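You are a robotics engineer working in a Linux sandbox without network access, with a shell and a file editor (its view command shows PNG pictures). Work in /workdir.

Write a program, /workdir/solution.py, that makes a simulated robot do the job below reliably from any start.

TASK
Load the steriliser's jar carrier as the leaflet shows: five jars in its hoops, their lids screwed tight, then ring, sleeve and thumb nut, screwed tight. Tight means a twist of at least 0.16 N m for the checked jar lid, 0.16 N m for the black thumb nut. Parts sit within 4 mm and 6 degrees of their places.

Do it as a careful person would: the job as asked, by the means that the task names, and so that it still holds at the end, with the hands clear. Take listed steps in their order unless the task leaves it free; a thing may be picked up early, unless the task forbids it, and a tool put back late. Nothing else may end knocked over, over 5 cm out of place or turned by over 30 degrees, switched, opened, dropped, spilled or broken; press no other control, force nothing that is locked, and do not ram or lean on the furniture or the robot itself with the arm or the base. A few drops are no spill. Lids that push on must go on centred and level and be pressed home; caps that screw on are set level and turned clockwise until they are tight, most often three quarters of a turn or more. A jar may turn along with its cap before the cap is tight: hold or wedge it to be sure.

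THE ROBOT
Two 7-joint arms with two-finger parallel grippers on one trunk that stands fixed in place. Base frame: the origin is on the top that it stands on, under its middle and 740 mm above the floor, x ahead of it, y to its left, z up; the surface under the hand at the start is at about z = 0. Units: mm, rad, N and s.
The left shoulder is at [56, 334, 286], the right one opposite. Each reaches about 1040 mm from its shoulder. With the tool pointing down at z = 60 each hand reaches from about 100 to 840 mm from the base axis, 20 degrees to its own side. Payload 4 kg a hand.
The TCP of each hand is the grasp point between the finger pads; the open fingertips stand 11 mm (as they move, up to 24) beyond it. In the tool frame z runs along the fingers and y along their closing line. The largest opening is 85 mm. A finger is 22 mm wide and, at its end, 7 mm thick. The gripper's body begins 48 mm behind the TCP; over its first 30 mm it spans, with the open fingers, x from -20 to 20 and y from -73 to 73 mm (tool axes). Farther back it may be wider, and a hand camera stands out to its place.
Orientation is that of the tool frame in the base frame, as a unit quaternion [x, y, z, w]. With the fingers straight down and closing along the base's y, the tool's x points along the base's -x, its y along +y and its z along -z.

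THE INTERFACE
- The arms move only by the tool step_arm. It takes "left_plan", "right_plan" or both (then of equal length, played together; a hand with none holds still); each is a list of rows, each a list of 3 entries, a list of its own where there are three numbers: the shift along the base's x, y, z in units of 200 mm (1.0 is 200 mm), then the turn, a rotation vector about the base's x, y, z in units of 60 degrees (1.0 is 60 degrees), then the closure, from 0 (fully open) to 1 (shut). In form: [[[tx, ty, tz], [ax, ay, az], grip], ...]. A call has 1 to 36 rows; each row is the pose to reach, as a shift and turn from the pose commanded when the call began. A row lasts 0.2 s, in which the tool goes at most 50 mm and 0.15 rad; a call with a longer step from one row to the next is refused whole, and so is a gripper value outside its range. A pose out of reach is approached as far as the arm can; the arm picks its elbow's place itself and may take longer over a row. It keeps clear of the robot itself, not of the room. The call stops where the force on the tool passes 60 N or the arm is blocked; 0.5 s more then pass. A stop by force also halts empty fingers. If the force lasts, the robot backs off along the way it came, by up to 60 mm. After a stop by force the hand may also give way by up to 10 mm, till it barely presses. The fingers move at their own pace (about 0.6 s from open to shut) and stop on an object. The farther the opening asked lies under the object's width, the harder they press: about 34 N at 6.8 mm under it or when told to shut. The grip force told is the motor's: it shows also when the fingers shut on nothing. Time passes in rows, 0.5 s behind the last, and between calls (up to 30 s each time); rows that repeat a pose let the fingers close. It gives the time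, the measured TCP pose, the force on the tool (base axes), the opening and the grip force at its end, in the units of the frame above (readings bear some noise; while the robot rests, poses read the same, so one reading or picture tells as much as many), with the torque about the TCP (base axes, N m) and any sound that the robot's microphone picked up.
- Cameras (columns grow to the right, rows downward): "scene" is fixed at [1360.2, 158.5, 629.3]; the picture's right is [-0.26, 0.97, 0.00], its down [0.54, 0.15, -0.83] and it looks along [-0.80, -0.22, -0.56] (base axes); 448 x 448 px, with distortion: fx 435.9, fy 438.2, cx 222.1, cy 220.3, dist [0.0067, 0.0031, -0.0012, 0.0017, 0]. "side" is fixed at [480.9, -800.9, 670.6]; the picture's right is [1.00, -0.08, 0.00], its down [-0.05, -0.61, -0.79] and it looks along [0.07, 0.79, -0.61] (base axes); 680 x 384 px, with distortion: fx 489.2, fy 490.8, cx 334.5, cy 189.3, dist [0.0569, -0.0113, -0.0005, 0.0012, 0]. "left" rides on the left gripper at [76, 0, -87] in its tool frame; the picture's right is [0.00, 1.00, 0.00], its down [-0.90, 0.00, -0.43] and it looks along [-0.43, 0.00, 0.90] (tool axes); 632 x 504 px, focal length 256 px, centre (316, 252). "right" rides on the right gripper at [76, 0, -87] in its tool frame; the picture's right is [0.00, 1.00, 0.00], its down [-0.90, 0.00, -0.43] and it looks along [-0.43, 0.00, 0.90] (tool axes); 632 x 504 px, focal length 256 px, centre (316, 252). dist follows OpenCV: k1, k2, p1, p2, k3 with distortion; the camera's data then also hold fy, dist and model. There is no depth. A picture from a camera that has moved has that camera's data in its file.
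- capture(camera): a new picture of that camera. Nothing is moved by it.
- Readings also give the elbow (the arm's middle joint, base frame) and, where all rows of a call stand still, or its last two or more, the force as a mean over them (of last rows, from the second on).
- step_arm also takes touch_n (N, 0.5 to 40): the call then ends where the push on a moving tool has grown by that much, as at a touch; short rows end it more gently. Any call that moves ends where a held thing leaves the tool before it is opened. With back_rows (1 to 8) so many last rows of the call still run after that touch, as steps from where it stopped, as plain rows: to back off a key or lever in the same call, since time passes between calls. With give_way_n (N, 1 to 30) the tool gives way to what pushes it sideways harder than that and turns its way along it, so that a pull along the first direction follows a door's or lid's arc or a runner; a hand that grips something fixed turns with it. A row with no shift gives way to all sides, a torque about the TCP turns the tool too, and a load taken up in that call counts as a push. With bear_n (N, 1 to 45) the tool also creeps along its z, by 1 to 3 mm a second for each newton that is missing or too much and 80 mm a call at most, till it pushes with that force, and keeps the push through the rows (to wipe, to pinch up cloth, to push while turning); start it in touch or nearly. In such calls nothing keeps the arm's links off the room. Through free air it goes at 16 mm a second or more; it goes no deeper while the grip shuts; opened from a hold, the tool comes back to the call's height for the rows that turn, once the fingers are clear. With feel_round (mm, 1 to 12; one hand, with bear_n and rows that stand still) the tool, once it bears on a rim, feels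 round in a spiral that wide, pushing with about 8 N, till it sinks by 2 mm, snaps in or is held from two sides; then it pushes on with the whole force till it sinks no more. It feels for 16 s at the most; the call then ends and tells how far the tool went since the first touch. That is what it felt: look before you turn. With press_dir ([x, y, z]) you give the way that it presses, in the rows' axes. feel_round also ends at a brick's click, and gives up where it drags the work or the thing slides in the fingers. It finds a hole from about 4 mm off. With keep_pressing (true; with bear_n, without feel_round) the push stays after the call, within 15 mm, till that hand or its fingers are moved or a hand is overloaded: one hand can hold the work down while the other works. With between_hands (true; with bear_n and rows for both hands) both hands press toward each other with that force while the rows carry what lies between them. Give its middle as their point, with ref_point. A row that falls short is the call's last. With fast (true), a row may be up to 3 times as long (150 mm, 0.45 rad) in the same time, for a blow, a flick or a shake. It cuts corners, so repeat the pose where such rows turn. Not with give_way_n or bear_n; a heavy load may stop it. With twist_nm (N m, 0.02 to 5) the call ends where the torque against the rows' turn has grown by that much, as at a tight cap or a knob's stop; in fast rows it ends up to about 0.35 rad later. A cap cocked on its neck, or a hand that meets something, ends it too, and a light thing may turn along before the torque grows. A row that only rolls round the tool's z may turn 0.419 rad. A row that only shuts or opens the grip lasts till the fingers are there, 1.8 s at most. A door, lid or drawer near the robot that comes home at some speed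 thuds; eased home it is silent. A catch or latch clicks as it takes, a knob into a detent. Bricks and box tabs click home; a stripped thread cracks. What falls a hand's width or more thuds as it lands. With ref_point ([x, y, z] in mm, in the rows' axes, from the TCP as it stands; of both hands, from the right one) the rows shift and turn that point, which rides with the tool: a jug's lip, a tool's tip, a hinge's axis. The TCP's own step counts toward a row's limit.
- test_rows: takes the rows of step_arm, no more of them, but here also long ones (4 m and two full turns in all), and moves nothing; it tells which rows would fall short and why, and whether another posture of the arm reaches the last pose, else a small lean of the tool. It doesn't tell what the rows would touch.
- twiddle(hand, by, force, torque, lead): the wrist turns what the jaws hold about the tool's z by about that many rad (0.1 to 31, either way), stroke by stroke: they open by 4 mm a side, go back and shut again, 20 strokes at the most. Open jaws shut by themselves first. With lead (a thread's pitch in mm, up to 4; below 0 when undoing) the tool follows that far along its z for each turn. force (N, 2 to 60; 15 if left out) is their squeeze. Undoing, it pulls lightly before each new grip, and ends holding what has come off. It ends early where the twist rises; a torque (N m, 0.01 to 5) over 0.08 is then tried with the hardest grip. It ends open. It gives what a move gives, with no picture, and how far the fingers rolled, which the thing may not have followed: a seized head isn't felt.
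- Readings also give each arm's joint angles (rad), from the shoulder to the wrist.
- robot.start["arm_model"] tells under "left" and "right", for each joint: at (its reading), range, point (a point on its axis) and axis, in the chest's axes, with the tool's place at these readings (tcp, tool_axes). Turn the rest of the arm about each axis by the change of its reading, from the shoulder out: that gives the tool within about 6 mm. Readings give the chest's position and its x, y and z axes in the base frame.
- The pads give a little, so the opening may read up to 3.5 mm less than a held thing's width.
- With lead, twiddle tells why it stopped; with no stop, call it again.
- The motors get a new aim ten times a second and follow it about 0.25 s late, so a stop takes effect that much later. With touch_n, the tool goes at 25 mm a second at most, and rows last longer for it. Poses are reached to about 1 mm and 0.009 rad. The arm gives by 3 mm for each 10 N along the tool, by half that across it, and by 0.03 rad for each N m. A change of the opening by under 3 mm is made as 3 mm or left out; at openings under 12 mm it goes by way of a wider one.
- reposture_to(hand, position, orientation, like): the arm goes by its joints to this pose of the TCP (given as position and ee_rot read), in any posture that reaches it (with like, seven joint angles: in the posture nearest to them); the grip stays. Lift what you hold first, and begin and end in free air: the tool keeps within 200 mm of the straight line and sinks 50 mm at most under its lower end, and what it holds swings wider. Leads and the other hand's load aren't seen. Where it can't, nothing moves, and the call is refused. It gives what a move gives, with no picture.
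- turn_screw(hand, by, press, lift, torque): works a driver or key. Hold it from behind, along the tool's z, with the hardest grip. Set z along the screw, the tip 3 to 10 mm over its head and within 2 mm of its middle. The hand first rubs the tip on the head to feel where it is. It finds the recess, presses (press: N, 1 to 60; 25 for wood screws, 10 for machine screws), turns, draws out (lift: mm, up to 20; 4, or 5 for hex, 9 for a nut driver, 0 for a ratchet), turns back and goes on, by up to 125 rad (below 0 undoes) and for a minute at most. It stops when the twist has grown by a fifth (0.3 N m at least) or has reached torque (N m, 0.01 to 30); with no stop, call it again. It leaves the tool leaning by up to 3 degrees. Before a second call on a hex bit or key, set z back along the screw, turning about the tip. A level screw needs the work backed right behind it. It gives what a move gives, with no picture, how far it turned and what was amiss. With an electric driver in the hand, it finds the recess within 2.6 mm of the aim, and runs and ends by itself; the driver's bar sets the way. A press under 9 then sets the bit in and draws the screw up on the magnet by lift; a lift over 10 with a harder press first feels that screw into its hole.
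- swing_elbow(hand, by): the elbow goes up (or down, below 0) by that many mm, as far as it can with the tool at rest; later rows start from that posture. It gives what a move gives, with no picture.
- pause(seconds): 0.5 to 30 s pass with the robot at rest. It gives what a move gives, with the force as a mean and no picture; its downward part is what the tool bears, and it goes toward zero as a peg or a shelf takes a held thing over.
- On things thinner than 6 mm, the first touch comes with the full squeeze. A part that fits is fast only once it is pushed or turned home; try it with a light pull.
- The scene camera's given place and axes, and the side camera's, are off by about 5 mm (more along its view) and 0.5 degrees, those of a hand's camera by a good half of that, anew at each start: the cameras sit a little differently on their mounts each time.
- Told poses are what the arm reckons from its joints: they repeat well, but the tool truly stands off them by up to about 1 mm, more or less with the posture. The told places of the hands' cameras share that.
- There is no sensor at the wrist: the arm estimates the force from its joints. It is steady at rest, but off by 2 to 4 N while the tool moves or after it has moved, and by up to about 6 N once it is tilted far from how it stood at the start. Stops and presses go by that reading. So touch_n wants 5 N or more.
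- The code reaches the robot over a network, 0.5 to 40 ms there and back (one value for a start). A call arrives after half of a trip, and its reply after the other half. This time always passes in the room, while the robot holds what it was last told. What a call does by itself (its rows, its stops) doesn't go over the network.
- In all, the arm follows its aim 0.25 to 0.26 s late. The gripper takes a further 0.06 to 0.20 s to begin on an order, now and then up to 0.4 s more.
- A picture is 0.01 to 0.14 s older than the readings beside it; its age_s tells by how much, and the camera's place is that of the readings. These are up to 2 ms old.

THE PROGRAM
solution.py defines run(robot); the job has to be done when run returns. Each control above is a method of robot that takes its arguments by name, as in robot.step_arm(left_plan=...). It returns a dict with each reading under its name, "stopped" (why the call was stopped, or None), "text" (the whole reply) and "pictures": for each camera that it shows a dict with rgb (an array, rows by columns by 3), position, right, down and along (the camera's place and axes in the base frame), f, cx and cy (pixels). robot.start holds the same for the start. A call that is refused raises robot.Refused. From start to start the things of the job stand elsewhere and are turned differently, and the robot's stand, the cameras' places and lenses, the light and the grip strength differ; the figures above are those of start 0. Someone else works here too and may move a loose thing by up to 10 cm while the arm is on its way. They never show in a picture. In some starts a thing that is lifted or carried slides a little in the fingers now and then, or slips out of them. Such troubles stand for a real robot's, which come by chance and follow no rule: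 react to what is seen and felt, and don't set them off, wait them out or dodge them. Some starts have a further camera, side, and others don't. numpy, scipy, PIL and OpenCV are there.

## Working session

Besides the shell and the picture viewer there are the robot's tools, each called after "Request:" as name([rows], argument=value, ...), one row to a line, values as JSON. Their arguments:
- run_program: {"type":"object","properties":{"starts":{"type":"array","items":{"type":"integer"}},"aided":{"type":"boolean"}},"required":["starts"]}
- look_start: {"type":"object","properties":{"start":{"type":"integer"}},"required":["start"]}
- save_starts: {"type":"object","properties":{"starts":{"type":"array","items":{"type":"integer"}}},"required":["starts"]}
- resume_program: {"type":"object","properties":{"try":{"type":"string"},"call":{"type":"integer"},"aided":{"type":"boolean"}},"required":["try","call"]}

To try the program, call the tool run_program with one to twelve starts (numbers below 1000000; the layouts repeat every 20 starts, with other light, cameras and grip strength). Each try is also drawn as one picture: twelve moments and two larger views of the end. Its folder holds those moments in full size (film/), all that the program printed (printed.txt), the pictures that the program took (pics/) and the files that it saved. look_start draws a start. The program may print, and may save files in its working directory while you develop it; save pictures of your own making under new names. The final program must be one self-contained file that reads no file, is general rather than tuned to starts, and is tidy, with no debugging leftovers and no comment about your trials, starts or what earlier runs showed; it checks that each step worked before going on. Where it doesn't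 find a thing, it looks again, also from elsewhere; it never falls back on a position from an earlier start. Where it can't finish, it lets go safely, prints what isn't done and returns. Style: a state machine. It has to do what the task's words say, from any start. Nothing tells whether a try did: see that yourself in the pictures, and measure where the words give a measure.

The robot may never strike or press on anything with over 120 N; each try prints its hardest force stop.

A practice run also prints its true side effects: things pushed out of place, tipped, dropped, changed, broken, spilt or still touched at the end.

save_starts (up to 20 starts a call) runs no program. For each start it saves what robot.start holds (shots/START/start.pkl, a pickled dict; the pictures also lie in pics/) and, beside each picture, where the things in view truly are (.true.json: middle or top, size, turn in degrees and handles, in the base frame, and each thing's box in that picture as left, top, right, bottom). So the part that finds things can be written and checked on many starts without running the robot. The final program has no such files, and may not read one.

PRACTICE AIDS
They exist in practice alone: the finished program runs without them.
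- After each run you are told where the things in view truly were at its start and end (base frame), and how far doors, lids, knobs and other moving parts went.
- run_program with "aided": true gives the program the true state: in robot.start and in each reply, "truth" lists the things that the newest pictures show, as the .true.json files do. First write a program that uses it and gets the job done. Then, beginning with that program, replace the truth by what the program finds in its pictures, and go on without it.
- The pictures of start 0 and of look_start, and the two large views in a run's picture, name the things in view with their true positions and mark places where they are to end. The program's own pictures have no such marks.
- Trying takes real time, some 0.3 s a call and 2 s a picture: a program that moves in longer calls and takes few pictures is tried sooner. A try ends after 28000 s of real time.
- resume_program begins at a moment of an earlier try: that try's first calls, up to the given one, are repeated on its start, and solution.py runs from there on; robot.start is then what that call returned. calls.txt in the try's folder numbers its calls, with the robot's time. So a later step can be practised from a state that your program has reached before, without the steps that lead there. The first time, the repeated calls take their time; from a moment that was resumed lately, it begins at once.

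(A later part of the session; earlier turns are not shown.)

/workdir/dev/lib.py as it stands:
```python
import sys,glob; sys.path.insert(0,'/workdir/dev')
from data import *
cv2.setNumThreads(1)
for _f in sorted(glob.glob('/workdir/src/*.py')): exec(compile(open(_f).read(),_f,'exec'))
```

```bash
cd /workdir && cat src/f_job.py
```

```text
# ---------------------------------------------------------------- the job, as a state machine

# Places over the table from which each hand's camera looks round: x, y, and its heading and pitch in degrees.
LOOKOUTS = {"right": [(430, -330, 180, 8), (590, -260, 40, 10), (470, -90, 100, 0)],
            "left": [(430, 260, 170, 8), (620, 260, -40, 12), (560, 90, -90, 0)]}
LOOKOUT_HEIGHT, INSPECTION_HEIGHT = 320.0, 215.0
LID_TWIST, NUT_TWIST = 0.18, 0.25
MOST_TROUBLES, MOST_SEARCHES, MOST_TRANSFERS = 30, 4, 70


class Job:
    """Each state is a method that does one step, checks it and returns the next state."""

    def __init__(self, robot):
        self.world = World()
        self.rig = Rig(robot, self.world)
        self.planner = Planner(self.rig)
        self.hand = self.rig.hands[1]
        self.inspector = self.transfer = self.clamp = self.thing = self.doubt = None
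        self.calibrated = self.second_look = False
        self.troubles = self.searches = self.transfers = 0
        self.random = np.random.default_rng(0)

    def run(self):
        state = self.start
        while state is not None:
            try:
                state = state()
            except Trouble as trouble:
                print("%s: %s" % (state.__name__, trouble))
                self.troubles += 1
                self.planner.variety = min(self.troubles, 4)
                state = self.recover if self.troubles < MOST_TROUBLES else self.leave

    # ------------------------------------------------------------ moves that several states share

    def use(self, hand):
        hand.other.park()
        self.hand = hand

    def views_of(self, place, height):
        """Two pictures of a place from above, taken side by side."""
        hand, options = self.hand, []
        out = np.cross(at_height(place, 0) - at_height(hand.chain.shoulder, 0), UP)
        for pitch in 0, 0.3, -0.4, 0.6, 0.85:
            for yaw in np.radians(np.arange(0, 360, 20)):
                R = rot(unit(out) * pitch) @ tool(yaw)
                middle = at_height(place, 0) + R[:, 2] * height / R[2, 2] - 25 * R[:, 0]
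                poses = sorted(((middle + side * R[:, 1], R) for side in (-42, 42)),
                               key=lambda pose: norm(pose[0] - hand.pose[0]))
                if room(self.world, poses, hand.opening).min() > 12:
                    options.append((hand.posture_for(poses)[1] + self.planner.variety * self.random.random(), poses))
            cost, poses = min(options, key=lambda option: option[0], default=(math.inf, None))
            if cost < math.inf:
                hand.go(poses)
                first = hand.look()
                hand.line(*poses[1])
                return [first, hand.look()]
        raise Trouble("the %s hand cannot get a view of (%.0f, %.0f)" % (hand.side, *place[:2]))

    def hover_over(self, thing, opening, low, sweep):
        """Brings the empty hand above a fitted part, from where it can go down to low and turn by sweep."""
        hand, top = self.hand, thing.top[2] + fingertip(opening) + 12
        skip = [t for t in self.world.fitted() if t.slot == thing.slot and gap(t.centre, thing.centre) < 10]
        skip += ["carrier"] * (ENTRIES[thing.kind] == POST_TOP)
        options = []
        for hand in hand, hand.other:
            for yaw in np.radians(np.arange(0, 360, 10)):
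                poses = [(at_height(thing.centre, z), tool(yaw + turn))
                         for z, turn in ((top, 0), (low, 0), (low, sweep / 2), (low, sweep))]
                free = room(self.world, poses, opening, skip).min()
                if free > 2:
                    options.append((hand.posture_for(poses)[1] + 0.4 * max(12 - free, 0), poses))
            cost, poses = min(options, key=lambda option: option[0], default=(math.inf, None))
            if cost < math.inf:
                self.use(hand)
                hand.set_opening(opening)
                hand.go(poses)
                return
        raise Trouble("no hand can reach the fitted %s" % thing.kind)

    def take_hold(self, thing, sweep):
        """Grips a fitted part from above so that it can be turned by sweep."""
        low = thing.foot[2] + GRIPS[thing.kind][0] - GRIPS[thing.kind][1] + fingertip(thing.grip_width)
        self.hover_over(thing, thing.grip_width + 12, low, sweep)
        self.hand.reach((at_height(thing.centre, low), self.hand.aim[1]))
        self.hand.grip(thing)

    def is_down(self, thing, opening, allowed):
        """Feels with the fingertips whether the top of a screwed part is as low as it should be."""
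        hand, down = self.hand, SCREWED_DOWN[thing.kind] + thing.height + fingertip(opening)
        above = at_height(thing.centre, down + SEATS[thing.kind] - SCREWED_DOWN[thing.kind] + 7)
        hand.line(above, twist_nm=2)
        hand.set_opening(opening)
        touched = hand.line(at_height(above, down - 6), pace=3, touch_n=6)
        height = hand.pose[0][2] - down
        hand.line(above, twist_nm=2)
        if not touched:
            raise Trouble("the fingertips do not find the %s" % thing.kind)
        return height < allowed

    # ------------------------------------------------------------ finding things

    def start(self):
        for hand in self.rig.hands:
            hand.line(at_height(hand.pose[0], max(hand.pose[0][2], LOOKOUT_HEIGHT)))
        return self.survey

    def survey(self):
        """Looks over the whole table with both hands' cameras and finds everything anew."""
        world, views = self.world, []
        if self.doubt is not None:
            views += self.views_of(self.doubt, INSPECTION_HEIGHT + 25)
        for hand in self.hand, self.hand.other:
            self.use(hand)
            for x, y, yaw, pitch in LOOKOUTS[hand.side]:
                shift = self.random.uniform(-1, 1, 3) * min(self.searches + self.troubles, 2)
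                pose = (vec(x + 30 * shift[0], y + 30 * shift[1], LOOKOUT_HEIGHT),
                        tool(math.radians(yaw + 15 * shift[2]), math.radians(pitch)))
                if hand.posture_for([pose])[0] is not None:
                    hand.go([pose])
                    views.append(hand.look())
        locate_carrier(world, views)
        if self.calibrated:
            views += self.look_into_carrier()
        else:
            self.calibrate(views)
        find_parts(world, views)
        self.doubt = None
        self.searches += 1
        return self.choose

    def calibrate(self, views):
        """Corrects both cameras' mounts on the carrier's plate, and finds the board and the leaflet."""
        world = self.world
        own = {hand: [view for view in views if view.mount is hand.mount] for hand in self.rig.hands}
        find_furniture(world, views)
        for hand in self.hand, self.hand.other:
            self.use(hand)
            out = bearing(world.carrier.centre - hand.chain.shoulder)
            for turn, back in (60, 20), (180, -10), (300, 50):
                yaw = out + math.radians(turn)
                pose = at_height(world.carrier.centre - back * heading(yaw), INSPECTION_HEIGHT), tool(yaw)
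                if room(world, [pose], hand.opening)[0] > 12 and hand.posture_for([pose])[0] is not None:
                    hand.go([pose])
                    own[hand].append(hand.look())
            track_carrier(world, own[hand][-2:])
            world.move_carrier(calibrate(own[hand], world.carrier))
        find_furniture(world, views)
        self.calibrated = True

    def look_into_carrier(self):
        """Measures the carrier and all that is in it with the working hand's camera."""
        self.inspector = None
        views = self.views_of(self.world.carrier.centre, INSPECTION_HEIGHT)
        track_carrier(self.world, views)
        read_carrier(self.world, views)
        self.inspector = self.hand
        return views

    def inspect(self):
        self.look_into_carrier()
        return self.choose

    # ------------------------------------------------------------ what comes next

    def choose(self):
        world = self.world
        for thing in world.fitted():
            self.thing, step = thing, None
            if thing.kind == "lid" and not thing.screwed:
                step = self.screw_lid
            elif thing.kind == "lid" and not thing.tight and not world.free_slots("lid"):
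                step = self.hold_jar
            elif thing.kind == "ring" and abs(world.ring_turn(thing)) > 0.045 and not world.of("sleeve", True):
                step = self.turn_ring
            elif thing.kind == "nut" and not thing.tight:
                step = self.screw_nut
            if step is not None:
                return step if self.inspector else self.inspect
        kind = next((kind for kind in COUNTS if world.free_slots(kind)), None)
        if kind is None:
            return self.leave if self.inspector else self.inspect
        if len(world.things) < sum(COUNTS.values()) and self.searches < 2:
            return self.survey
        self.transfer = self.planner.plan(world.of(kind, False))
        if self.transfer is None:
            return self.survey if self.searches < MOST_SEARCHES else self.leave
        self.use(self.transfer.hand)
        if self.transfer.goal.fitted and self.inspector is not self.hand:
            return self.inspect
        self.transfers += 1
        return self.fetch if self.transfers < MOST_TRANSFERS else self.leave

    # ------------------------------------------------------------ taking, carrying and setting down

    def fetch(self):
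        """Looks at the part from close by, and takes it."""
        world, hand, transfer = self.world, self.hand, self.transfer
        thing = self.thing = transfer.thing
        others, views = [t for t in world.things if t is not thing], []
        hand.set_opening(GRIPS[thing.kind][2])
        hand.travel(transfer.posture)
        for pose in looking_poses(transfer.pose, transfer.side):
            if views:
                hand.line(*pose)
            views.append(hand.look())
            found = search_parts(world, thing.kind, views, 1, others, thing.centre, 14)
            if not found:
                world.things.remove(thing)
                raise Trouble("the %s is no longer where it was" % thing.kind)
        found = found[0]
        if found.look == "lying sleeve" and found.axis @ thing.axis < 0:
            found.axis = -found.axis
        changed = norm(found.centre - thing.centre) > 6 or angle_between(found.axis, thing.axis) > 0.08
        R = swing(thing.axis, found.axis) @ transfer.pose[1]
        thing.adopt(found)
        pose = grasp_pose(world, thing, R)
        if pose is None or changed and not self.second_look:
            self.second_look = True
            return self.choose
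        self.second_look = False
        hand.line(pose[0] - 26 * R[:, 2], R)
        hand.reach(pose)
        hand.grip(thing)
        hand.take(thing)
        return self.carry

    def carry(self):
        self.carry_to(self.transfer.goal)
        return self.insert if self.transfer.goal.fitted else self.set_down

    def carry_to(self, goal):
        hand = self.hand
        carry = Carry(hand, hand.load, goal)
        for most_raised in RAISES:
            for path, ending in carry.options(hand.aim, hand.held, most_raised, 12):
                if len(hand.follow(hand.joints[None], [hand.aim] + path[1::2] + ending, 0)[0]):
                    hand.trace(path)
                    return
        raise Trouble("there is no way to carry the %s" % goal.kind)

    def check_load(self, view):
        """Measures how the part lies in the fingers now."""
        hand = self.hand
        carried, value = measure_held(hand.carried, view, hand.pose[1])
        if value < 0.3 or not hand.grips(carried):
            raise Trouble("the %s is not seen in the fingers" % carried.kind)
        hand.held = carried.held_from(hand.pose)
        return carried

    def carrier_is_there(self, view):
        """Whether the carrier still stands under the held part; if it is seen to have moved, it is found anew."""
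        world, hand, before = self.world, self.hand, self.world.carrier
        if carrier_shows(world, [view], [hand.carried]):
            return True
        hand.line(hand.aim[0] + UP * 60)
        locate_carrier(world, [view, hand.look()], [hand.carried])
        return gap(world.carrier.centre, before.centre) < 3

    def set_down(self):
        """Lowers the part until the table or the board bears it, and lets go."""
        hand, thing = self.hand, self.hand.load
        drop = hand.carried.shell()[:, 2].min() - self.world.floor(hand.carried.centre)
        hand.line(hand.aim[0] - UP * (drop + 8), pace=4, touch_n=6)
        thing.adopt(hand.carried)
        if thing.look == thing.kind:
            thing.adopt(Thing(thing.kind, at_height(thing.centre, self.world.floor(thing.centre) + thing.height / 2),
                              UP, thing.spin))
        hand.let_go()
        return self.choose

    def insert(self):
        """Sets the part in its hoop, on its jar or on the post."""
        hand, thing, goal, view = self.hand, self.hand.load, self.transfer.goal, self.hand.look()
        carried = self.check_load(view)
        if not self.carrier_is_there(view):
            self.transfer.goal = self.world.seat(thing.kind, goal.slot)
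            return self.carry
        if carried.tilt > 0.12:
            raise Trouble("the %s has tilted in the fingers" % thing.kind)
        R = swing(carried.axis, UP) @ hand.pose[1]
        if thing.kind == "ring":
            R = rot(-self.world.ring_turn(carried) * UP) @ R
        p = goal.centre - R @ hand.held.centre
        hand.line(p + UP * (ENTRIES[thing.kind] + 5 - goal.foot[2]), R)
        for feeling in False, True:
            if feeling:
                hand.line(dwell=2, bear_n=8, feel_round=5)
            if not hand.line(at_height(hand.aim[0], p[2] - 7), pace=5, touch_n=6):
                raise Trouble("the %s finds nothing to rest on" % thing.kind)
            if hand.pose[0][2] < p[2] + 4.5:
                break
        else:
            raise Trouble("the %s does not go down in its place" % thing.kind)
        thing.adopt(goal)
        thing.slot, hand.load, self.searches = goal.slot, None, 1
        if thing.kind in SCREWED_DOWN:
            return self.screw_lid if thing.kind == "lid" else self.screw_nut
        hand.let_go()
        return self.inspect

    # ------------------------------------------------------------ screwing

    def screw_lid(self):
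        """Turns the lid down in strokes, with a light push, until the jar turns along."""
        lid = self.thing
        if not self.hand.grips(lid):
            self.take_hold(lid, -STROKE)
        hand = self.hand
        yaw, level = bearing(-hand.aim[1][:, 0]), SEATS["lid"] + 2 + fingertip(lid.grip_width)
        for stroke in range(4):
            z = level - min(0.9 * stroke, SEATS["lid"] - SCREWED_DOWN["lid"])
            if stroke or abs(hand.pose[0][2] - z) > 3:
                hand.set_opening(lid.grip_width + 8)
                hand.line(at_height(lid.centre, z), tool(bearing(-hand.aim[1][:, 0])), twist_nm=2)
                hand.line(R=tool(yaw), turn=0.4)
                hand.grip(lid)
            hand.line(at_height(lid.centre, z - 3), twist_nm=2)
            hand.line(at_height(lid.centre, z - 3.9), tool(yaw - STROKE), twist_nm=0.6)
        hand.set_opening(lid.grip_width + 8)
        lid.screwed = self.is_down(lid, 32, 1.7)
        if not lid.screwed:
            return self.back_off
        lid.centre[2] = SCREWED_DOWN["lid"] + lid.height / 2
        return self.inspect

    def back_off(self):
        """Turns a lid or the nut that has not gone down backwards a little, so that its thread can take anew."""
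        thing = self.thing
        self.take_hold(thing, STROKE)
        self.hand.line(R=rot(STROKE * UP) @ self.hand.aim[1], twist_nm=1)
        self.hand.let_go()
        self.transfers += 4
        return self.inspect if self.transfers < MOST_TRANSFERS else self.leave

    def hold_jar(self):
        """Measures a lid with one hand's camera, and takes hold of its jar from the side with the other hand."""
        lid = self.thing
        clamp = self.clamp = self.planner.clamp(lid)
        if clamp is None:
            raise Trouble("the hands cannot get at a jar and its lid together")
        self.use(clamp.holder)
        for self.hand, posture in zip((clamp.holder, clamp.turner), clamp.postures):
            self.hand.set_opening(CLAMP_OPENING)
            self.hand.travel(posture)
        views = [self.hand.look()]
        self.hand.line(*looking_poses(clamp.turning(lid), clamp.side)[1])
        found, value = measure_fitted(self.world, lid, views + [self.hand.look()])
        if value < 0.35 or gap(found.centre, lid.centre) > 7:
            raise Trouble("a lid is no longer where it was")
        jar = self.world.in_slot("jar", lid.slot)
        lid.centre[:2] = jar.centre[:2] = found.centre[:2]
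        clamp.holder.line(*clamp.holding(lid, 45))
        clamp.holder.reach(clamp.holding(lid))
        clamp.holder.grip(jar)
        return self.tighten_lid

    def tighten_lid(self):
        """Turns the lid of the held jar in short strokes, until it has stood firm through several in a row."""
        lid, clamp, firm = self.thing, self.clamp, 0
        holder, turner = clamp.holder, clamp.turner
        turner.line(*clamp.turning(lid, 0, 22))
        turner.reach(clamp.turning(lid))
        for _ in range(int(1.3 / clamp.sweep) + 2):
            turner.line(*clamp.turning(lid, clamp.sweep), twist_nm=0.5)
            turner.grip(lid)
            stroke = [clamp.turning(lid, angle) for angle in np.arange(-clamp.sweep, clamp.sweep, 0.05)[::-1]]
            stopped = turner.trace(stroke, twist_nm=0.5)
            twist = turner.twist_about(lid.centre) - holder.twist_about(lid.centre)
            turner.set_opening(CLAMP_OPENING - 3)
            twist -= turner.twist_about(lid.centre) - holder.twist_about(lid.centre)
            firm = firm + 1 if stopped or twist / 2 > LID_TWIST else 0
            if firm >= max(2, 0.29 / clamp.sweep):
                lid.tight = True
                break
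        else:
            lid.screwed = False
            raise Trouble("a lid does not get tight")
        turner.let_go(CLAMP_RETREAT)
        holder.set_opening(CLAMP_OPENING)
        holder.let_go(CLAMP_RETREAT)
        return self.choose if any(not lid.tight for lid in self.world.of("lid")) else self.inspect

    def turn_ring(self):
        """Turns the ring on the post until its spokes point at the lids."""
        ring = self.thing
        turn = -self.world.ring_turn(ring)
        self.take_hold(ring, turn)
        self.hand.line(R=rot(turn * UP) @ self.hand.aim[1], turn=0.05, twist_nm=1)
        self.hand.let_go()
        self.transfers += 1
        return self.inspect if self.transfers < MOST_TRANSFERS else self.leave

    def screw_nut(self):
        """Runs the nut down the post until the twist rises, and tries that once more."""
        nut = self.thing
        if not self.hand.grips(nut):
            self.take_hold(nut, -STROKE)
        hand, stops = self.hand, 0
        for _ in range(8):
            reply = self.rig.call("twiddle", hand=hand.side, by=20, lead=1.5, torque=NUT_TWIST, force=15)
            hand.aim, hand.asked = hand.pose, hand.opening
            stops = stops + 1 if "torque asked for" in (reply["stopped"] or "") else 0
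            if stops == 2:
                break
        else:
            raise Trouble("the nut does not get tight")
        nut.tight = self.is_down(nut, 19, 3)
        if not nut.tight:
            return self.back_off
        nut.centre[2] = SCREWED_DOWN["nut"] + nut.height / 2
        hand.let_go()
        return self.inspect

    # ------------------------------------------------------------ when something went wrong, and at the end

    def recover(self):
        """Puts down what the hand still holds, draws back, and has everything looked at again."""
        hand = self.hand
        self.doubt = None if self.world.board is None else hand.pose[0] + 20 * hand.pose[1][:, 2]
        self.draw_back()
        self.searches = min(self.searches, 1)
        return self.survey

    def draw_back(self):
        """Frees both hands and takes them out from between the things."""
        for hand in self.hand, self.hand.other:
            hand.aim = hand.pose
            if hand.load is not None and hand.grips(hand.load):
                self.put_down()
            if hand.load is not None:
                self.world.things.remove(hand.load)
                hand.load = None
            if room(self.world, [hand.pose], hand.opening)[0] < 25:
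                hand.let_go(CLAMP_RETREAT if hand.pose[1][2, 2] > -0.8 else RETREAT)

    def put_down(self):
        """Sets the held part down where it was taken from, or else on another free place."""
        hand, thing = self.hand, self.hand.load
        spots = self.planner.spots(thing)
        if thing.tilt < 0.07:
            spots.insert(0, thing.foot)
        elif not hand.carried.tilt < 0.3 and self.world.relief(hand.carried.centre, 45, [thing]) <= BOARD_TOP:
            spots = []
        for spot in spots:
            try:
                self.carry_to(Thing(thing.kind, spot + UP * thing.height / 2))
                break
            except Trouble:
                if not hand.grips(thing):
                    break
        if hand.grips(thing):
            self.set_down()
        self.doubt = hand.pose[0]

    def leave(self):
        """Takes both hands clear, and tells what is not done."""
        try:
            self.draw_back()
            for hand in self.hand, self.hand.other:
                hand.park()
        except Trouble as trouble:
            print("leave: %s" % trouble)
        left = ["%d %s not fitted" % (len(self.world.free_slots(kind)), kind)
                for kind in COUNTS if self.world.free_slots(kind)]
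        left += ["%s not tight" % t.kind for t in self.world.fitted() if t.kind in SCREWED_DOWN and not t.tight]
        print("Not done: " + ", ".join(left) if left else "The carrier is loaded.")
        return None


def run(robot):
    Job(robot).run()
```

```bash
cd /workdir && cat dev/h7.py dev/mock.py dev/q1.py dev/par.sh dev/mk.sh dev/ed.py dev/h6.py
```

```text
exec(open('/workdir/dev/mock.py').read().split("if __name__=='__main__':\n  for s")[0])
np.set_printoptions(precision=2,suppress=True,linewidth=200)
_tr=Hand.travel
def tr(self,goal):
    try: _tr(self,goal)
    except Trouble:
        ends=np.array([self.joints,goal]); print(self.side,'park' if goal is self.parked else 'go','room',self.travel_room(ends),self.link_room(ends,self.other.joints),'p',self.chain.forward(ends)[0].round().tolist(),'q',ends.round(2).tolist(),'other',self.other.pose[0].round(),self.other.joints); raise KeyboardInterrupt
Hand.travel=tr
for s in map(int,sys.argv[1:]):
    M=Mock(s%20); M.seq=[]; M.job=j=Job(M); w=j.world=M.w; j.rig.world=j.planner.world=w
    for H in j.rig.hands: H.world=w; setq(H,H.parked)
    w.things=[t for t in w.things if t.kind not in('jar','lid')]
    for k in range(5): w.things.append(w.seat('jar',k))
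    order=np.random.default_rng(s).permutation(5)
    for k in order: l=w.seat('lid',k); l.centre[2]=83; l.screwed=True; w.things.append(l)
    try:
        for k in order: j.thing=w.in_slot('lid',k); j.hold_jar(); j.tighten_lid()
        j.inspect(); j.use(j.hand.other); print(s,'ok %.0f'%M.t,M.warn)
    except (KeyboardInterrupt,Trouble) as e: print(s,'slot',k,e)
exec(open('/workdir/dev/q1.py').read().replace("__name__=='__main__'","False"))
class Mock:
    class Refused(Exception): pass
    def __init__(s,n):
        s.start=pickle.load(open('/workdir/shots/%d/start.pkl'%n,'rb')); s.w,_=make(n); s.t=0; s.n=0; s.warn=[]
    def rep(s,H,q,w=None,f=None,stopped=None,**k):
        p,R,_,_=H.chain.forward(q); d=H.side+'_'; s.n+=1
        r={d+'position':p[0],d+'ee_rot':Rotation.from_matrix(R[0]).as_quat(),d+'joint angles':np.array(q),'stopped':stopped}
        if w is not None: r[d+'gripper_width']=w; r[d+'gripper_force']=f
        r.update({d+a:b for a,b in k.items()}); return r
    def reposture_to(s,hand,position,orientation,like):
        H=s.job.rig.hands[hand=='right']; s.t+=1+3*np.abs(H.joints-like).max(); return s.rep(H,np.array(like))
    def pause(s,seconds): return {'stopped':None}
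    def twiddle(s,hand,**k): H=s.job.rig.hands[hand=='right']; return s.rep(H,H.joints,47,0,'rose to the torque asked for')
    def step_arm(s,left_plan=None,right_plan=None,**k):
        H=s.job.rig.hands[left_plan is None]; rows=left_plan or right_plan; p0,R0=H.aim; q=H.joints; last=(p0,R0); st=None
        for sh,tu,g in rows:
            pose=(p0+200*np.array(sh),rot(np.array(tu)*np.pi/3)@R0); d=rotvec(pose[1]@last[1].T)
            assert norm(pose[0]-last[0])<=50 and (norm(d)<=0.15 or norm(d)<=.419 and norm(np.cross(d,R0[:,2]))<0.005),(pose,last); last=pose
            q1,ok=H.chain.refine(q,*pose,15)
            if ok[0] and H.chain.slack(q1)[0]>0: q=q1[0]
            else: s.warn.append('REACH %s'%s.now); break
        s.t+=0.5+0.2*len(rows); w=85*(1-g); f=0
        if k.get('touch_n')==6: q=H.chain.refine(q,last[0]+UP*(7 if s.now in('insert','set_down') else 6),last[1])[0][0]; st='force changed'
        for t in s.job.world.things:
            tip=last[0]+last[1][:,2]*16
            if w<t.grip_width and norm(np.cross(tip-t.centre,t.axis))<15 and abs((tip-t.centre)@t.axis)<t.height/2+3 and abs(w+8-t.grip_width)<3.5: w=t.grip_width; f=34
        if H.load is not None and w<H.load.grip_width: w=H.load.grip_width; f=34
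        return s.rep(H,q,w,f,st,wrist_force=[0,0,0],torque=[0,0,0.5*(f>0 and H is s.job.hand)])
def _parts(world,views):
    if not world.things: world.things=M.w.things
def _furn(world,views): world.board,world.leaflet,world.pegs=M.w.board,M.w.leaflet,M.w.pegs
def _loc(world,views): world.carrier=M.w.carrier
find_parts,find_furniture,locate_carrier=_parts,_furn,_loc
track_carrier=read_carrier=lambda *a:None
carrier_shows=lambda *a:True
measure_fitted=lambda w,t,v:(t,1)
calibrate=lambda v,c:c
search_parts=lambda w,k,v,c,o,around,r:[Thing(k,M.job.thing.centre,M.job.thing.axis,M.job.thing.spin)]
measure_held=lambda t,v,R:(t,1)
Hand.look=lambda self:types.SimpleNamespace(mount=self.mount)
for _n in 'survey inspect choose fetch carry set_down insert screw_lid back_off hold_jar tighten_lid turn_ring screw_nut recover leave'.split():
    def _w(name,f):
        def g(self): M.now=name; M.seq.append(name[:2]+self.hand.side[0].upper()); return f(self)
        g.__name__=name; setattr(Job,name,g)
    _w(_n,getattr(Job,_n))
import collections,io,contextlib
if __name__=='__main__':
  for s in map(int,sys.argv[1:]):
    t0=time.time(); M=Mock(s%20); M.seq=[]; M.job=Job(M); out=io.StringIO()
    with contextlib.redirect_stdout(out): M.job.run()
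    msgs=collections.Counter(l for l in out.getvalue().split('\n') if l and 'is loaded' not in l)
    print(s%20,'sim %.0f cpu %.0f tr %d'%(M.t,time.time()-t0,M.job.transfers),M.warn[:3] or '',dict(msgs) or '',flush=True)
exec(open('/workdir/dev/ds.py').read())
from truth import truth
import types
def setq(H,q,w=None):
    p,R,_,_=H.chain.forward(q); r=dict(H.rig.reading); r[H.side+'_position']=p[0]; r[H.side+'_ee_rot']=Rotation.from_matrix(R[0]).as_quat(); r[H.side+'_joint angles']=np.array(q)
    if w is not None: r[H.side+'_gripper_width']=w
    H.rig.reading=r; H.aim=H.pose
def make(s):
    w=World(); T=truth(s)
    for t in T:
        f=Flat(*t['centre'][:2],np.radians(t['yaw']))
        if t['k']=='leaflet': w.leaflet=f
        if t['k']=='board': w.board=f; w.pegs=[f.to_base((320,10,0))]
        if t['k']=='carrier': f.yaw+=np.pi/2; w.carrier=f
    for t in T:
        if t['k'] in SIZES:
            th=tthing(t); th.spin=np.radians(t['yaw']+90)
            if t['tilt']>60:
                if th.axis@w.board.centre>th.axis@th.centre: th.axis=-th.axis
                th.centre[2]=th.radius
            elif t['tilt']>3: c,a=astride(w,th.kind,th.centre[None]); th.centre,th.axis=c[0],a[0]
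            else: th.centre[2]=(12 if t['foot_top_z'][0]>6 else 0)+th.height/2
            w.things.append(th)
    rig=Rig(types.SimpleNamespace(start=pickle.load(open('/workdir/shots/%d/start.pkl'%s,'rb'))),w)
    for H in rig.hands: setq(H,H.parked)
    return w,rig
if __name__=='__main__':
  for s in map(int,sys.argv[1:]):
    s%=20; w,rig=make(s); P=Planner(rig); line='%d:'%s; T0=time.time()
    for kind in COUNTS:
        while w.free_slots(kind):
            t0=time.time(); tr=P.plan(w.of(kind,False),rig.hands)
            if tr is None: line+=' NOPLAN %s'%w.of(kind,False); break
            H=tr.hand; c=Carry(w,tr.thing,tr.goal,tr.goal.fitted); held=tr.thing.held_from(tr.pose); ok=None
            q=H.chain.refine(tr.posture,*tr.pose,20)[0]
            for mr in (17,70,240):
                ok=next(((p,e) for p,e in c.options(H,tr.pose,held,mr,12) if len(H.follow(q,[tr.pose]+p[1::2]+e)[0])),None)
                if ok: break
            lean=np.degrees(angle_between(tr.pose[1][:,2],-tr.thing.axis))
            line+=' %s%s%s'%(kind[0],H.side[0].upper(),'' if tr.goal.fitted else '(%s%.0f)'%('stand' if tr.goal.tilt<.1 else 'lay',lean))+('' if mr==17 else '^%d'%mr)+('' if ok else '!!')+('[%.0fs]'%(time.time()-t0) if time.time()-t0>8 else '')
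            tr.thing.adopt(tr.goal); tr.thing.slot=tr.goal.slot
        if w.free_slots(kind): break
    print(line,'%.0fs'%(time.time()-T0),flush=True)
#!/bin/bash
export OMP_NUM_THREADS=1 OPENBLAS_NUM_THREADS=1
python3 $1 $(seq 20 29) > /tmp/a.txt 2>&1 & python3 $1 $(seq 30 39) > /tmp/b.txt 2>&1; wait; cat /tmp/a.txt /tmp/b.txt | sed 's/  */ /g'
#!/bin/bash
cd /workdir; cat src/*.py dev/log.py $@ > solution.py; python3 -m pyflakes solution.py 2>/dev/null | head; python3 -c "import ast;ast.parse(open('/workdir/solution.py').read())"; wc -l solution.py
def sub(path, old, new, count=1):
    s=open(path).read()
    assert s.count(old)>=1, (path, old)
    assert count!=1 or s.count(old)==1, (path, old, s.count(old))
    open(path,'w').write(s.replace(old,new))
def cut(path, first, last, new):
    """replace from the start of `first` up to (not including) `last` (None: end of file)"""
    s=open(path).read(); assert s.count(first)==1,(first,s.count(first)); i=s.index(first)
    j=len(s) if last is None else s.index(last,i+1)
    open(path,'w').write(s[:i]+new+s[j:])
A,B,C,D,E,F=('/workdir/src/%s.py'%n for n in('a_geom','b_world','c_view','d_find','e_plan','f_job'))
exec(open("/workdir/dev/h2.py").read().split("\nif __na"+"me")[0])
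for s in map(int,sys.argv[1:]):
    s%=20; t0=time.time()
    w,rig=make(s); P=Planner(rig)
    w.things=[t for t in w.things if t.kind not in('jar','lid')]
    for k in range(5): w.things.append(w.seat('jar',k))
    for k in range(5): l=w.seat('lid',k); l.centre[2]=83; w.things.append(l)
    line='%2d:'%s
    for k in range(5):
        lid=w.in_slot('lid',k); c=P.clamp(lid); rad=bearing(lid.centre-w.carrier.centre)
        if c is None: line+=' | NONE'; continue
        f=hh(c.holding(lid),54,c.turning(lid,c.sweep),52)[0]
        line+=' | e%.0f l%.0f %s d%.0f %s%s s%.0f f%.1f'%(np.degrees(c.rise),np.degrees(angle_between(c.axes[1][:,2],-UP)),c.holder.side[0],np.degrees(wrap(bearing(c.way)-rad)),'v^'[int(c.axes[0][2,0]>0)],'AT'[int(c.axes[1][:,0]@c.way>0)],np.degrees(c.sweep),f)
    print(line,'%.0fs'%(time.time()-t0),flush=True)
```

```bash
cd /workdir && cat dev/ds.py | head -40; cat dev/h2.py | head -40; cat dev/log.py
```

```text
exec(open('/workdir/dev/lib.py').read())
def mounts(s): return pickle.load(open('/workdir/v/mount%d.pkl'%s,'rb'))
def tthing(t): 
    th=Thing(t['k'],t['centre']); th.centre[2]=np.mean(t['foot_top_z']); th.true_tilt=t['tilt']; th.tyaw=t['yaw']
    if t['tilt']>60: th.axis=heading(np.radians(t['yaw']-90))
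    return th
def close(s,kind=None):
    R=recs(s); M=mounts(s)
    for a,b in zip(R,R[1:]):
        if a['t']=='far' and b['t']=='near' and kind in (None,a['tag'][1]):
            c=[t for t in b['truth']+a['truth'] if t['k']==a['tag'][1]]
            t=min(c,key=lambda t:gap(t['centre'],a['tag'][2]))
            yield tthing(t),[View(loadpic(r['path']),M[r['cam']],85) for r in (a,b)],b['truth']
exec(open('/workdir/dev/q1.py').read().split("if __name__")[0])
from scipy.spatial import cKDTree
def dense(op):
    y,tip=op/2,fingertip(op); S=hand_spheres(op); S=S[S[:,3]>0]
    P=[]
    for back in np.arange(0,38.1,2):
        o=np.interp(back,[0,10,24,38],[7,12,13,14])
        for x in np.arange(-11,11.1,2):
            for out in np.linspace(0,o,5): P+=[(x,y+out,tip-back,0),(x,-y-out,tip-back,0)]
    return np.array(P),S
def place(S,pose): return pose[0]+S[:,:3]@pose[1].T
def hh(a,opa,b,opb):
    (Pa,Sa),(Pb,Sb)=D[opa],D[opb]; pa,sa,pb,sb=place(Pa,a),place(Sa,a),place(Pb,b),place(Sb,b)
    ta,tb=cKDTree(pa),cKDTree(pb)
    return ta.query(pb)[0].min(),min((ta.query(sb)[0]-Sb[:,3]).min(),(tb.query(sa)[0]-Sa[:,3]).min(),(np.linalg.norm(sa[:,None]-sb,axis=-1)-Sa[:,3:]-Sb[:,3]).min())
D={o:dense(o) for o in(52,54,62,64)}
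def holder(P,az,e,up,bite=6):
    R=tool(az+np.pi,np.pi/2-e); x=R[:,0]*np.sign(R[2,0])
    if (R[2,0]>0)!=up: R=R@rot(np.pi*UP)
    r0=22*math.sin(e)-bite
    return at_height(P,50)+r0*heading(az)+11*x-R[:,2]*fingertip(54),R
def twister(P,az,lam,away,turn=0,off=0):
    R=tool(az,lam)
    x=R[:,0]*np.sign(R[:,0]@heading(az))
    if (R[:,0]@heading(az)<0)!=away: R=R@rot(np.pi*UP)
    return turned((at_height(P,80.5)-off*x-R[:,2]*fingertip(52),R),turn,P)
if __name__=='__main__':
  O=np.zeros(3)
  for e in 14,20,25,30,35,40,45,50:
    for up in True,False:
        s='e%d %s:'%(e,'up' if up else 'dn')
        for lam in 0,10,20,30:
            best=None
            for away in True,False:
                c=[hh(holder(O,0,np.radians(e),up),54,twister(O,0,np.radians(lam),away,np.radians(t),4),52) for t in(0,10,18)]
                if best is None or c[1][1]>best[0][1][1]: best=c,away
            c,away=best; s+='  l%d%s f%.1f/%.1f/%.1f b%.0f/%.0f'%(lam,'A' if away else 'T',c[0][0],c[1][0],c[2][0],c[1][1],c[2][1])
        print(s)

import time as _time, os as _os, json as _json, pickle as _pickle, traceback as _tb
np.set_printoptions(precision=2,suppress=True,linewidth=250)
_T0=_time.time(); _TRUTH=[]; _REC=[]; _JOB=[]
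KN={'small rillettes jar':'jar','checked jar lid':'lid','clamping ring':'ring','wooden sleeve':'sleeve','black thumb nut':'nut','jar carrier':'carrier','leaflet':'leaflet','jar board':'board'}
def LOG(*a):
    with open('log.txt','a') as f: print('%5.0f'%(_time.time()-_T0),*a,file=f)
def _f(v): return '['+' '.join('%.1f'%x for x in v)+']'
def _th(t): return dict(kind=t.kind,centre=t.centre.tolist(),axis=t.axis.tolist(),spin=t.spin,slot=t.slot,tight=t.tight,screwed=t.screwed)
def _state():
    j=_JOB[0]; w=j.world; fl=lambda f:None if f is None else (*f.centre[:2].tolist(),f.yaw)
    return dict(things=[_th(t) for t in w.things],carrier=fl(w.carrier),board=fl(w.board),leaflet=fl(w.leaflet),mounts={h.side:h.mount.tolist() for h in j.rig.hands},hand=j.hand.side,
        load=None if j.hand.load not in w.things else w.things.index(j.hand.load),carried=None if j.hand.load is None else _th(j.hand.carried),state=getattr(j,'_now',''))
_call=Rig.call
def _logged(self,name,**kw):
    try: r=_call(self,name,**kw)
    except Trouble as e:
        LOG('   REFUSED',name,e); raise
    n=getattr(self.robot,'_n',0)
    h=kw.get('hand') or ('left' if 'left_plan' in kw else 'right' if 'right_plan' in kw else _JOB[0].hand.side if name=='pause' else None)
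    if h:
        R=Rotation.from_quat(r[h+'_ee_rot']).as_matrix(); H=self.hands[h=='right']
        ex=[l.split('; the commanded')[0][:120] for l in r['text'].split('\n') if not l.startswith(('left_','right_','time','chest')) and 'allow' not in l]
        lr=H.link_room(H.joints[None],H.other.joints)[0]
        LOG('   #%d'%n,name[:4],h[0],'t%.0f'%r['time'],_f(r[h+'_position']),'yaw %.0f tilt %.1f'%(np.degrees(bearing(-R[:,0])),np.degrees(angle_between(R[:,2],-UP))),'Fz',r[h+'_wrist_force'][2],'Tz',r[h+'_torque'][2],'w',r[h+'_gripper_width'],r[h+'_gripper_force'],
            ' '.join('%s=%s'%(k,v) for k,v in kw.items() if k not in ('hand','position','like','orientation','left_plan','right_plan')),'LINKROOM %.0f'%lr if lr<3 and getattr(_JOB[0],'_now','') not in('hold_jar','tighten_lid') else '','DQ %.2f'%np.abs(H.joints-kw['like']).max() if 'like' in kw and np.abs(H.joints-kw['like']).max()>.12 else '',
            'TW %.2f %.2f'%(H.twist_about(_JOB[0].thing.centre),H.other.twist_about(_JOB[0].thing.centre)) if getattr(_JOB[0],'_now','')=='tighten_lid' else '','Fxy %s'%_f(r[h+'_wrist_force'][:2]) if norm(r[h+'_wrist_force'][:2])>7 else '',*ex)
    else:
        _TRUTH[:]=[dict(t,k=KN[t['name']]) for t in r.get('truth',[]) if t['name'] in KN]; H=self.hands[kw['camera']=='right']
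        _REC.append(dict(_state(),n=n,cam=kw['camera'],truth=list(_TRUTH),opening=H.opening,R=H.pose[1].tolist())); _json.dump(_REC,open('rec.json','w'))
        LOG('   #%d'%n,'capture',len(_REC)-1)
    return r
Rig.call=_logged
def _err(t,kind=None):
    c=[o for o in _TRUTH if o['k']==(kind or t.kind)]
    if not c: return ''
    o=min(c,key=lambda o:norm(vec(*o['centre'])-t.centre)); e=t.centre-vec(*o['centre'][:2],np.mean(o['foot_top_z']))
    return 'err%s tilt%d'%(_f(e),o['tilt'])+(' spin%.1f'%((np.degrees(t.spin)-o['yaw']-90+36)%72-36) if kind or t.kind=='ring' else '')
def _wrap(name,show):
    f=globals()[name]
    def g(*a,**k):
        r=f(*a,**k)
        try: s=show(r,*a)
        except Exception as e: s='logerr %r'%e
        if s: LOG(' ',name,s)
        return r
    globals()[name]=g
_wrap('search_parts',lambda r,w,kind,*a:' | '.join('%s v%.2f %s'%(t,t.value,_err(t) if len(a)>3 else '') for t in r) or 'no '+kind)
_wrap('measure_held',lambda r,t,*a:'%s v%.2f d%s %s'%(r[0],r[1],_f(r[0].centre-t.centre),_err(r[0])))
_wrap('measure_fitted',lambda r,w,t,*a:'%s%s z%.1f v%.2f d%s %s'%(t.kind,t.slot,r[0].foot[2],r[1],_f(r[0].centre-t.centre),_err(r[0])))
_wrap('match_holes',lambda r,v,g,reach,*a:reach==6 and 's%.1f d%s %.1f %s'%(r[1],_f((r[0].centre-g.centre)[:2]),np.degrees(r[0].yaw-g.yaw),_err(Thing('nut',at_height(r[0].centre,91.5),UP,r[0].yaw),'carrier')))
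def _state_wrap(name):
    f=getattr(Job,name)
    def g(self):
        self._now=name; x=''
        if name=='fetch': t=self.transfer; x='%s %s -> %s slot %s lean %.0f'%(t.hand.side,t.thing,t.goal,t.goal.slot,np.degrees(angle_between(t.pose[1][:,2],-t.thing.axis)))
        if name=='tighten_lid': c=self.clamp; x='holder %s rise %.0f lean %.0f sweep %.0f'%(c.holder.side,np.degrees(c.rise),np.degrees(angle_between(c.axes[1][:,2],-UP)),np.degrees(c.sweep))
        LOG('STATE',name,x)
        if name=='choose': _pickle.dump(_state(),open('state_%d.pkl'%getattr(self.rig.robot,'_n',0),'wb'))
        try: return f(self)
        except Trouble as e: LOG('TROUBLE',name,e); raise
    g.__name__=name; setattr(Job,name,g)
for _n in 'survey inspect choose fetch carry set_down insert screw_lid back_off hold_jar tighten_lid turn_ring screw_nut recover leave'.split(): _state_wrap(_n)
_isd=Job.is_down
def _is_down(self,thing,opening,allowed):
    r=_isd(self,thing,opening,allowed); LOG('  is_down',thing.kind,r); return r
Job.is_down=_is_down
def run(robot):
    j=Job(robot); _JOB.append(j)
    if 'RESUME' in globals(): RESUME(j)
    try: j.run()
    except Exception: LOG('CRASH',_tb.format_exc()); raise
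    finally: LOG('END troubles',j.troubles)
```

```bash
cd /workdir && cat src/c_view.py
```

```text
# ---------------------------------------------------------------- pictures

def blur(image, sigma):
    return cv2.GaussianBlur(image, (0, 0), sigma)


def sample(image, u, v):
    """The image's values at two-dimensional arrays of columns and rows; zero outside."""
    u, v = np.asarray(u, np.float32), np.asarray(v, np.float32)
    return np.concatenate([cv2.remap(image, u[i:i + 30000], v[i:i + 30000], cv2.INTER_LINEAR)
                           for i in range(0, len(u), 30000)])


class View:
    """A picture of a hand's camera; mount is that camera's offset from its told place."""

    def __init__(self, picture, mount, opening):
        self.rgb, self.mount, self.opening = np.asarray(picture["rgb"], np.float32), mount, opening
        self.told = np.array(picture["position"], float), Rotation.from_matrix(
            np.array([picture[axis] for axis in ("right", "down", "along")]).T).as_matrix()
        self.focal, self.middle = float(picture["f"]), (float(picture["cx"]) - 0.5, float(picture["cy"]) - 0.5)
        self.edge_maps = {}
        self.clear = self.beside_fingers()

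    def camera(self, mount=None):
        mount = self.mount if mount is None else mount
        return self.told[0] + self.told[1] @ mount[:3], self.told[1] @ rot(mount[3:])

    def pixels(self, local):
        return local[..., :2] / np.maximum(local[..., 2:], 5) * self.focal + self.middle

    def project(self, points, mount=None):
        place, axes = self.camera(mount)
        return self.pixels((points - place) @ axes)

    def shows(self, point):
        return sample(self.clear, *self.project(point)[:, None, None])[0, 0] > 0.5

    def on_level(self, pixels, z):
        """Where the rays through these pixels meet the level z."""
        place, axes = self.camera()
        rays = np.concatenate([(pixels - self.middle) / self.focal, np.ones_like(pixels[..., :1])], -1) @ axes.T
        return place + rays * (z - place[2]) / np.minimum(rays[..., 2:], -1e-3)

    def fill(self, image, pixels, value):
        cv2.fillConvexPoly(image, cv2.convexHull(np.clip(pixels, -4000, 4000).round().astype(np.int32)), value)

    def beside_fingers(self):
        """One where the picture shows something else than the gripper."""
        clear = np.ones(self.rgb.shape[:2], np.float32)
        y, tip = self.opening / 2, fingertip(self.opening)
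        pad = [(x, y + out, tip - back) for x in (-11.5, 11.5) for out, back in ((0, 0), (8, 0), (0, 40), (15, 38))]
        link = [(x, *yz) for x in (-20, 20) for yz in ((y + 2, tip - 40), (y + 16, tip - 38), (y + 34, tip - 52),
                                                       (4, -80), (72, -80))]
        for part in pad, link:
            for mirror in vec(1, 1, 1), vec(1, -1, 1):
                local = (np.array(part) * mirror - LENS) @ LENS_AXES - self.mount[:3]
                self.fill(clear, self.pixels(local @ rot(self.mount[3:])), 0)
        clear[int(0.84 * len(clear)):] = 0
        return cv2.erode(clear, np.ones((5, 5)), borderValue=0)

    def beside(self, things):
        """One where the picture shows neither the gripper nor one of these things."""
        seen, (lens, axes) = self.clear.copy(), self.camera()
        for thing in things:
            centre, axis, radius, half = thing.cylinders()[0]
            rims = np.vstack([circle(centre + end * half * axis, axis, radius + 1, 16) for end in (-1, 1)])
            if ((rims - lens) @ axes[:, 2]).min() > 20:
                self.fill(seen, self.project(rims), 0)
        return seen

    def edges(self, scale):
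        """Slopes of light, redness and yellowness, and the run of edges, relative to the contrast round about."""
        scale = scale or (1.4 if self.told[0][2] > 295 else 2.8)
        if scale not in self.edge_maps:
            red, green, blue = np.moveaxis(blur(self.rgb, scale), -1, 0)
            light = (red + green + blue) / 3
            slopes = [np.gradient(layer)[::-1] for layer in (light, (red - green) / (light + 25),
                                                             (green - blue) / (light + 25))]
            slopes[0] = [slope / (light + 25) for slope in slopes[0]]
            maps, faint = [], (0.012 / scale) ** 2
            for x, y in slopes:
                contrast = np.sqrt(blur(x * x + y * y, 2.5 * scale) + faint)
                maps += [x / contrast, y / contrast]
            x, y = np.moveaxis(slopes, 1, 0)
            contrast = blur((x * x + y * y).sum(0), 2.5 * scale) + 3 * faint
            maps += [(x * x - y * y).sum(0) / contrast / 2, (x * y).sum(0) / contrast]
            self.edge_maps[scale] = np.dstack(maps[:4]), np.dstack(maps[4:])
        return self.edge_maps[scale]

    def along_edges(self, points, tangents, scale, seen):
        """The four kinds of edge across short pieces of line (camera axes first), and their length in sight."""
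        depth = np.maximum(points[2], 20)
        x, y = points[0] / depth, points[1] / depth
        nx, ny = tangents[1] - y * tangents[2], x * tangents[2] - tangents[0]
        length = np.sqrt(nx * nx + ny * ny) + 1e-6
        nx, ny = nx / length, ny / length
        u, v = x * self.focal + self.middle[0], y * self.focal + self.middle[1]
        a, b = (sample(maps, u, v) for maps in self.edges(scale))
        found = (a[..., 0] * nx + a[..., 1] * ny, a[..., 2] * nx + a[..., 3] * ny, b[..., 0] * nx + b[..., 1] * ny,
                 b[..., 2] * (nx * nx - ny * ny) + b[..., 3] * 2 * nx * ny)
        return found, sample(seen, u, v) * length * self.focal / depth * (points[2] > 20)

    def from_above(self, centre, half, step, hiding):
        """Brightness and validity of the picture, laid out on a level square."""
        offsets = np.arange(-half, half + step / 2, step)
        places = centre + np.stack(np.meshgrid(offsets, offsets, [0.0]), -1)[:, :, 0]
        u, v = np.moveaxis(self.project(places), -1, 0)
        return sample(self.rgb, u, v).mean(-1), sample(self.beside(hiding), u, v)


def climb(score, start, spread, rounds=14, count=160, seed=0):
    """Finds the highest score near start by sampling ever more closely round the best tries."""
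    random, best, spread = np.random.default_rng(seed), np.array(start, float), np.array(spread, float)
    middle, shape = best, np.diag(spread)
    for _ in range(rounds):
        tries = np.vstack([best, middle, middle + random.normal(size=(count, len(best))) @ shape])
        values = score(tries)
        elite = tries[np.argsort(-values)[:count // 8]]
        best, middle = elite[0], elite.mean(0)
        covariance = 0.8 * np.cov(elite.T) + 0.2 * shape.T @ shape + np.diag((0.004 * spread) ** 2)
        shape = np.linalg.cholesky(covariance).T
    return best, float(values.max())


# ---------------------------------------------------------------- the carrier, known by the holes in its plate

HOLES = np.array([(22 + 13.5 * k) * heading((j + k % 2 / 2) * FIFTH / (2 + k)) + UP * PLATE_TOP
                  for k in range(6) for j in range(10 + 5 * k)])


def dark_spots(view, centre, half, step, hiding=()):
    """How much each place at the plate's level looks like one of its holes, and whether it is in sight."""
    grey, seen = view.from_above(at_height(centre, PLATE_TOP), half, step, hiding)
    grey = np.log(grey + 12)
    spots = blur(grey, 4.5 / step) - blur(grey, 1.6 / step)
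    seen = (blur(seen, 3 / step) > 0.9).astype(np.float32)
    return spots * seen / np.sqrt(blur(spots ** 2 * seen, 8 / step) + 0.03 ** 2), seen


def hole_places(tries):
    """The holes, as complex numbers, for tries of x, y and yaw."""
    return (tries[:, :1] + 1j * tries[:, 1:2]) + np.exp(1j * tries[:, 2:]) * (HOLES[:, 0] + 1j * HOLES[:, 1])


def match_holes(view, guess, reach, turn, hiding=()):
    """The carrier near a guess in one view, how surely it is there, and the pixels of the holes seen."""
    half = PLATE_RADIUS + reach + 15
    spots, seen = dark_spots(view, guess.centre, half, 1.0, hiding)

    def score(tries):
        at = hole_places(tries) + half * (1 + 1j)
        return sample(spots, at.real, at.imag).sum(1) / np.sqrt(sample(seen, at.real, at.imag).sum(1) + 10)

    shifts = np.arange(-reach, reach + 0.1, 2.0)
    tries = np.stack(np.meshgrid(shifts, shifts, guess.yaw + np.arange(-turn, turn, 0.03)), -1).reshape(-1, 3)
    best, sureness = climb(score, tries[score(tries).argmax()], (1, 1, 0.015), 7, 64)
    at = hole_places(best[None])[0] + half * (1 + 1j)
    window = (np.arange(-3, 4) + 1j * np.arange(-3, 4)[:, None]).ravel()
    window = window[np.abs(window) < 3.5]
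    for _ in range(4):
        weight = np.maximum(sample(spots, (at[:, None] + window).real, (at[:, None] + window).imag), 0) ** 2
        at = at + weight @ window / (weight.sum(1) + 1e-6)
    found = np.flatnonzero(weight.max(1) > 2.5)
    places = np.column_stack([at.real - half, at.imag - half, np.full(len(at), PLATE_TOP)]) + guess.centre
    return Flat(*(guess.centre[:2] + best[:2]), best[2]), sureness, (found, view.project(places[found]))


def carriers_in(view, centre, half):
    """The likeliest places of the carrier in a wide square."""
    offsets = np.hypot(*np.meshgrid(*[np.arange(-104, 105, 2.0)] * 2))
    rings = np.cos(2 * np.pi * (offsets - 22) / 13.5) * (np.abs(offsets - 55.75) < 40.5)
    fit = cv2.filter2D(dark_spots(view, centre, half, 2.0)[0], -1, rings, borderType=cv2.BORDER_CONSTANT)
    for _ in range(3):
        row, column = np.unravel_index(fit.argmax(), fit.shape)
        cv2.circle(fit, (int(column), int(row)), 4, 0, -1)
        yield match_holes(view, Flat(centre[0] + 2 * column - half, centre[1] + 2 * row - half, 0), 4, FIFTH / 2)[:2]


def calibrate(views, carrier):
    """Corrects the mount of one hand's camera by its views of the carrier; gives the carrier as it sees it."""
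    matches = [(view, *match_holes(view, carrier, 18, 0.05)) for view in views]
    matches = [(view, *holes) for view, _, sureness, holes in matches if sureness > 9]
    if len(matches) < 2:
        raise Trouble("the carrier's holes could not be made out")

    def misses(x):
        holes, slack = Flat(*x[6:9]).to_base(HOLES), x[9:].reshape(-1, 3)
        errors = [(view.project(holes[found] + off, x[:6]) - pixels).ravel()
                  for (view, found, pixels), off in zip(matches, slack)]
        errors = np.r_[np.concatenate(errors) / 0.4, slack.ravel() / 0.2]
        return np.r_[errors / (1 + errors ** 2 / 2) ** 0.25, x[:3] / vec(1.6, 1.6, 3.4), x[3:6] / 0.004]

    x = least_squares(misses, np.r_[views[0].mount, carrier.centre[:2], carrier.yaw, np.zeros(3 * len(matches))],
                      x_scale="jac", max_nfev=40).x
    views[0].mount[:] = x[:6]
    for view in views:
        view.clear = view.beside_fingers()
    return Flat(*x[6:9])
```

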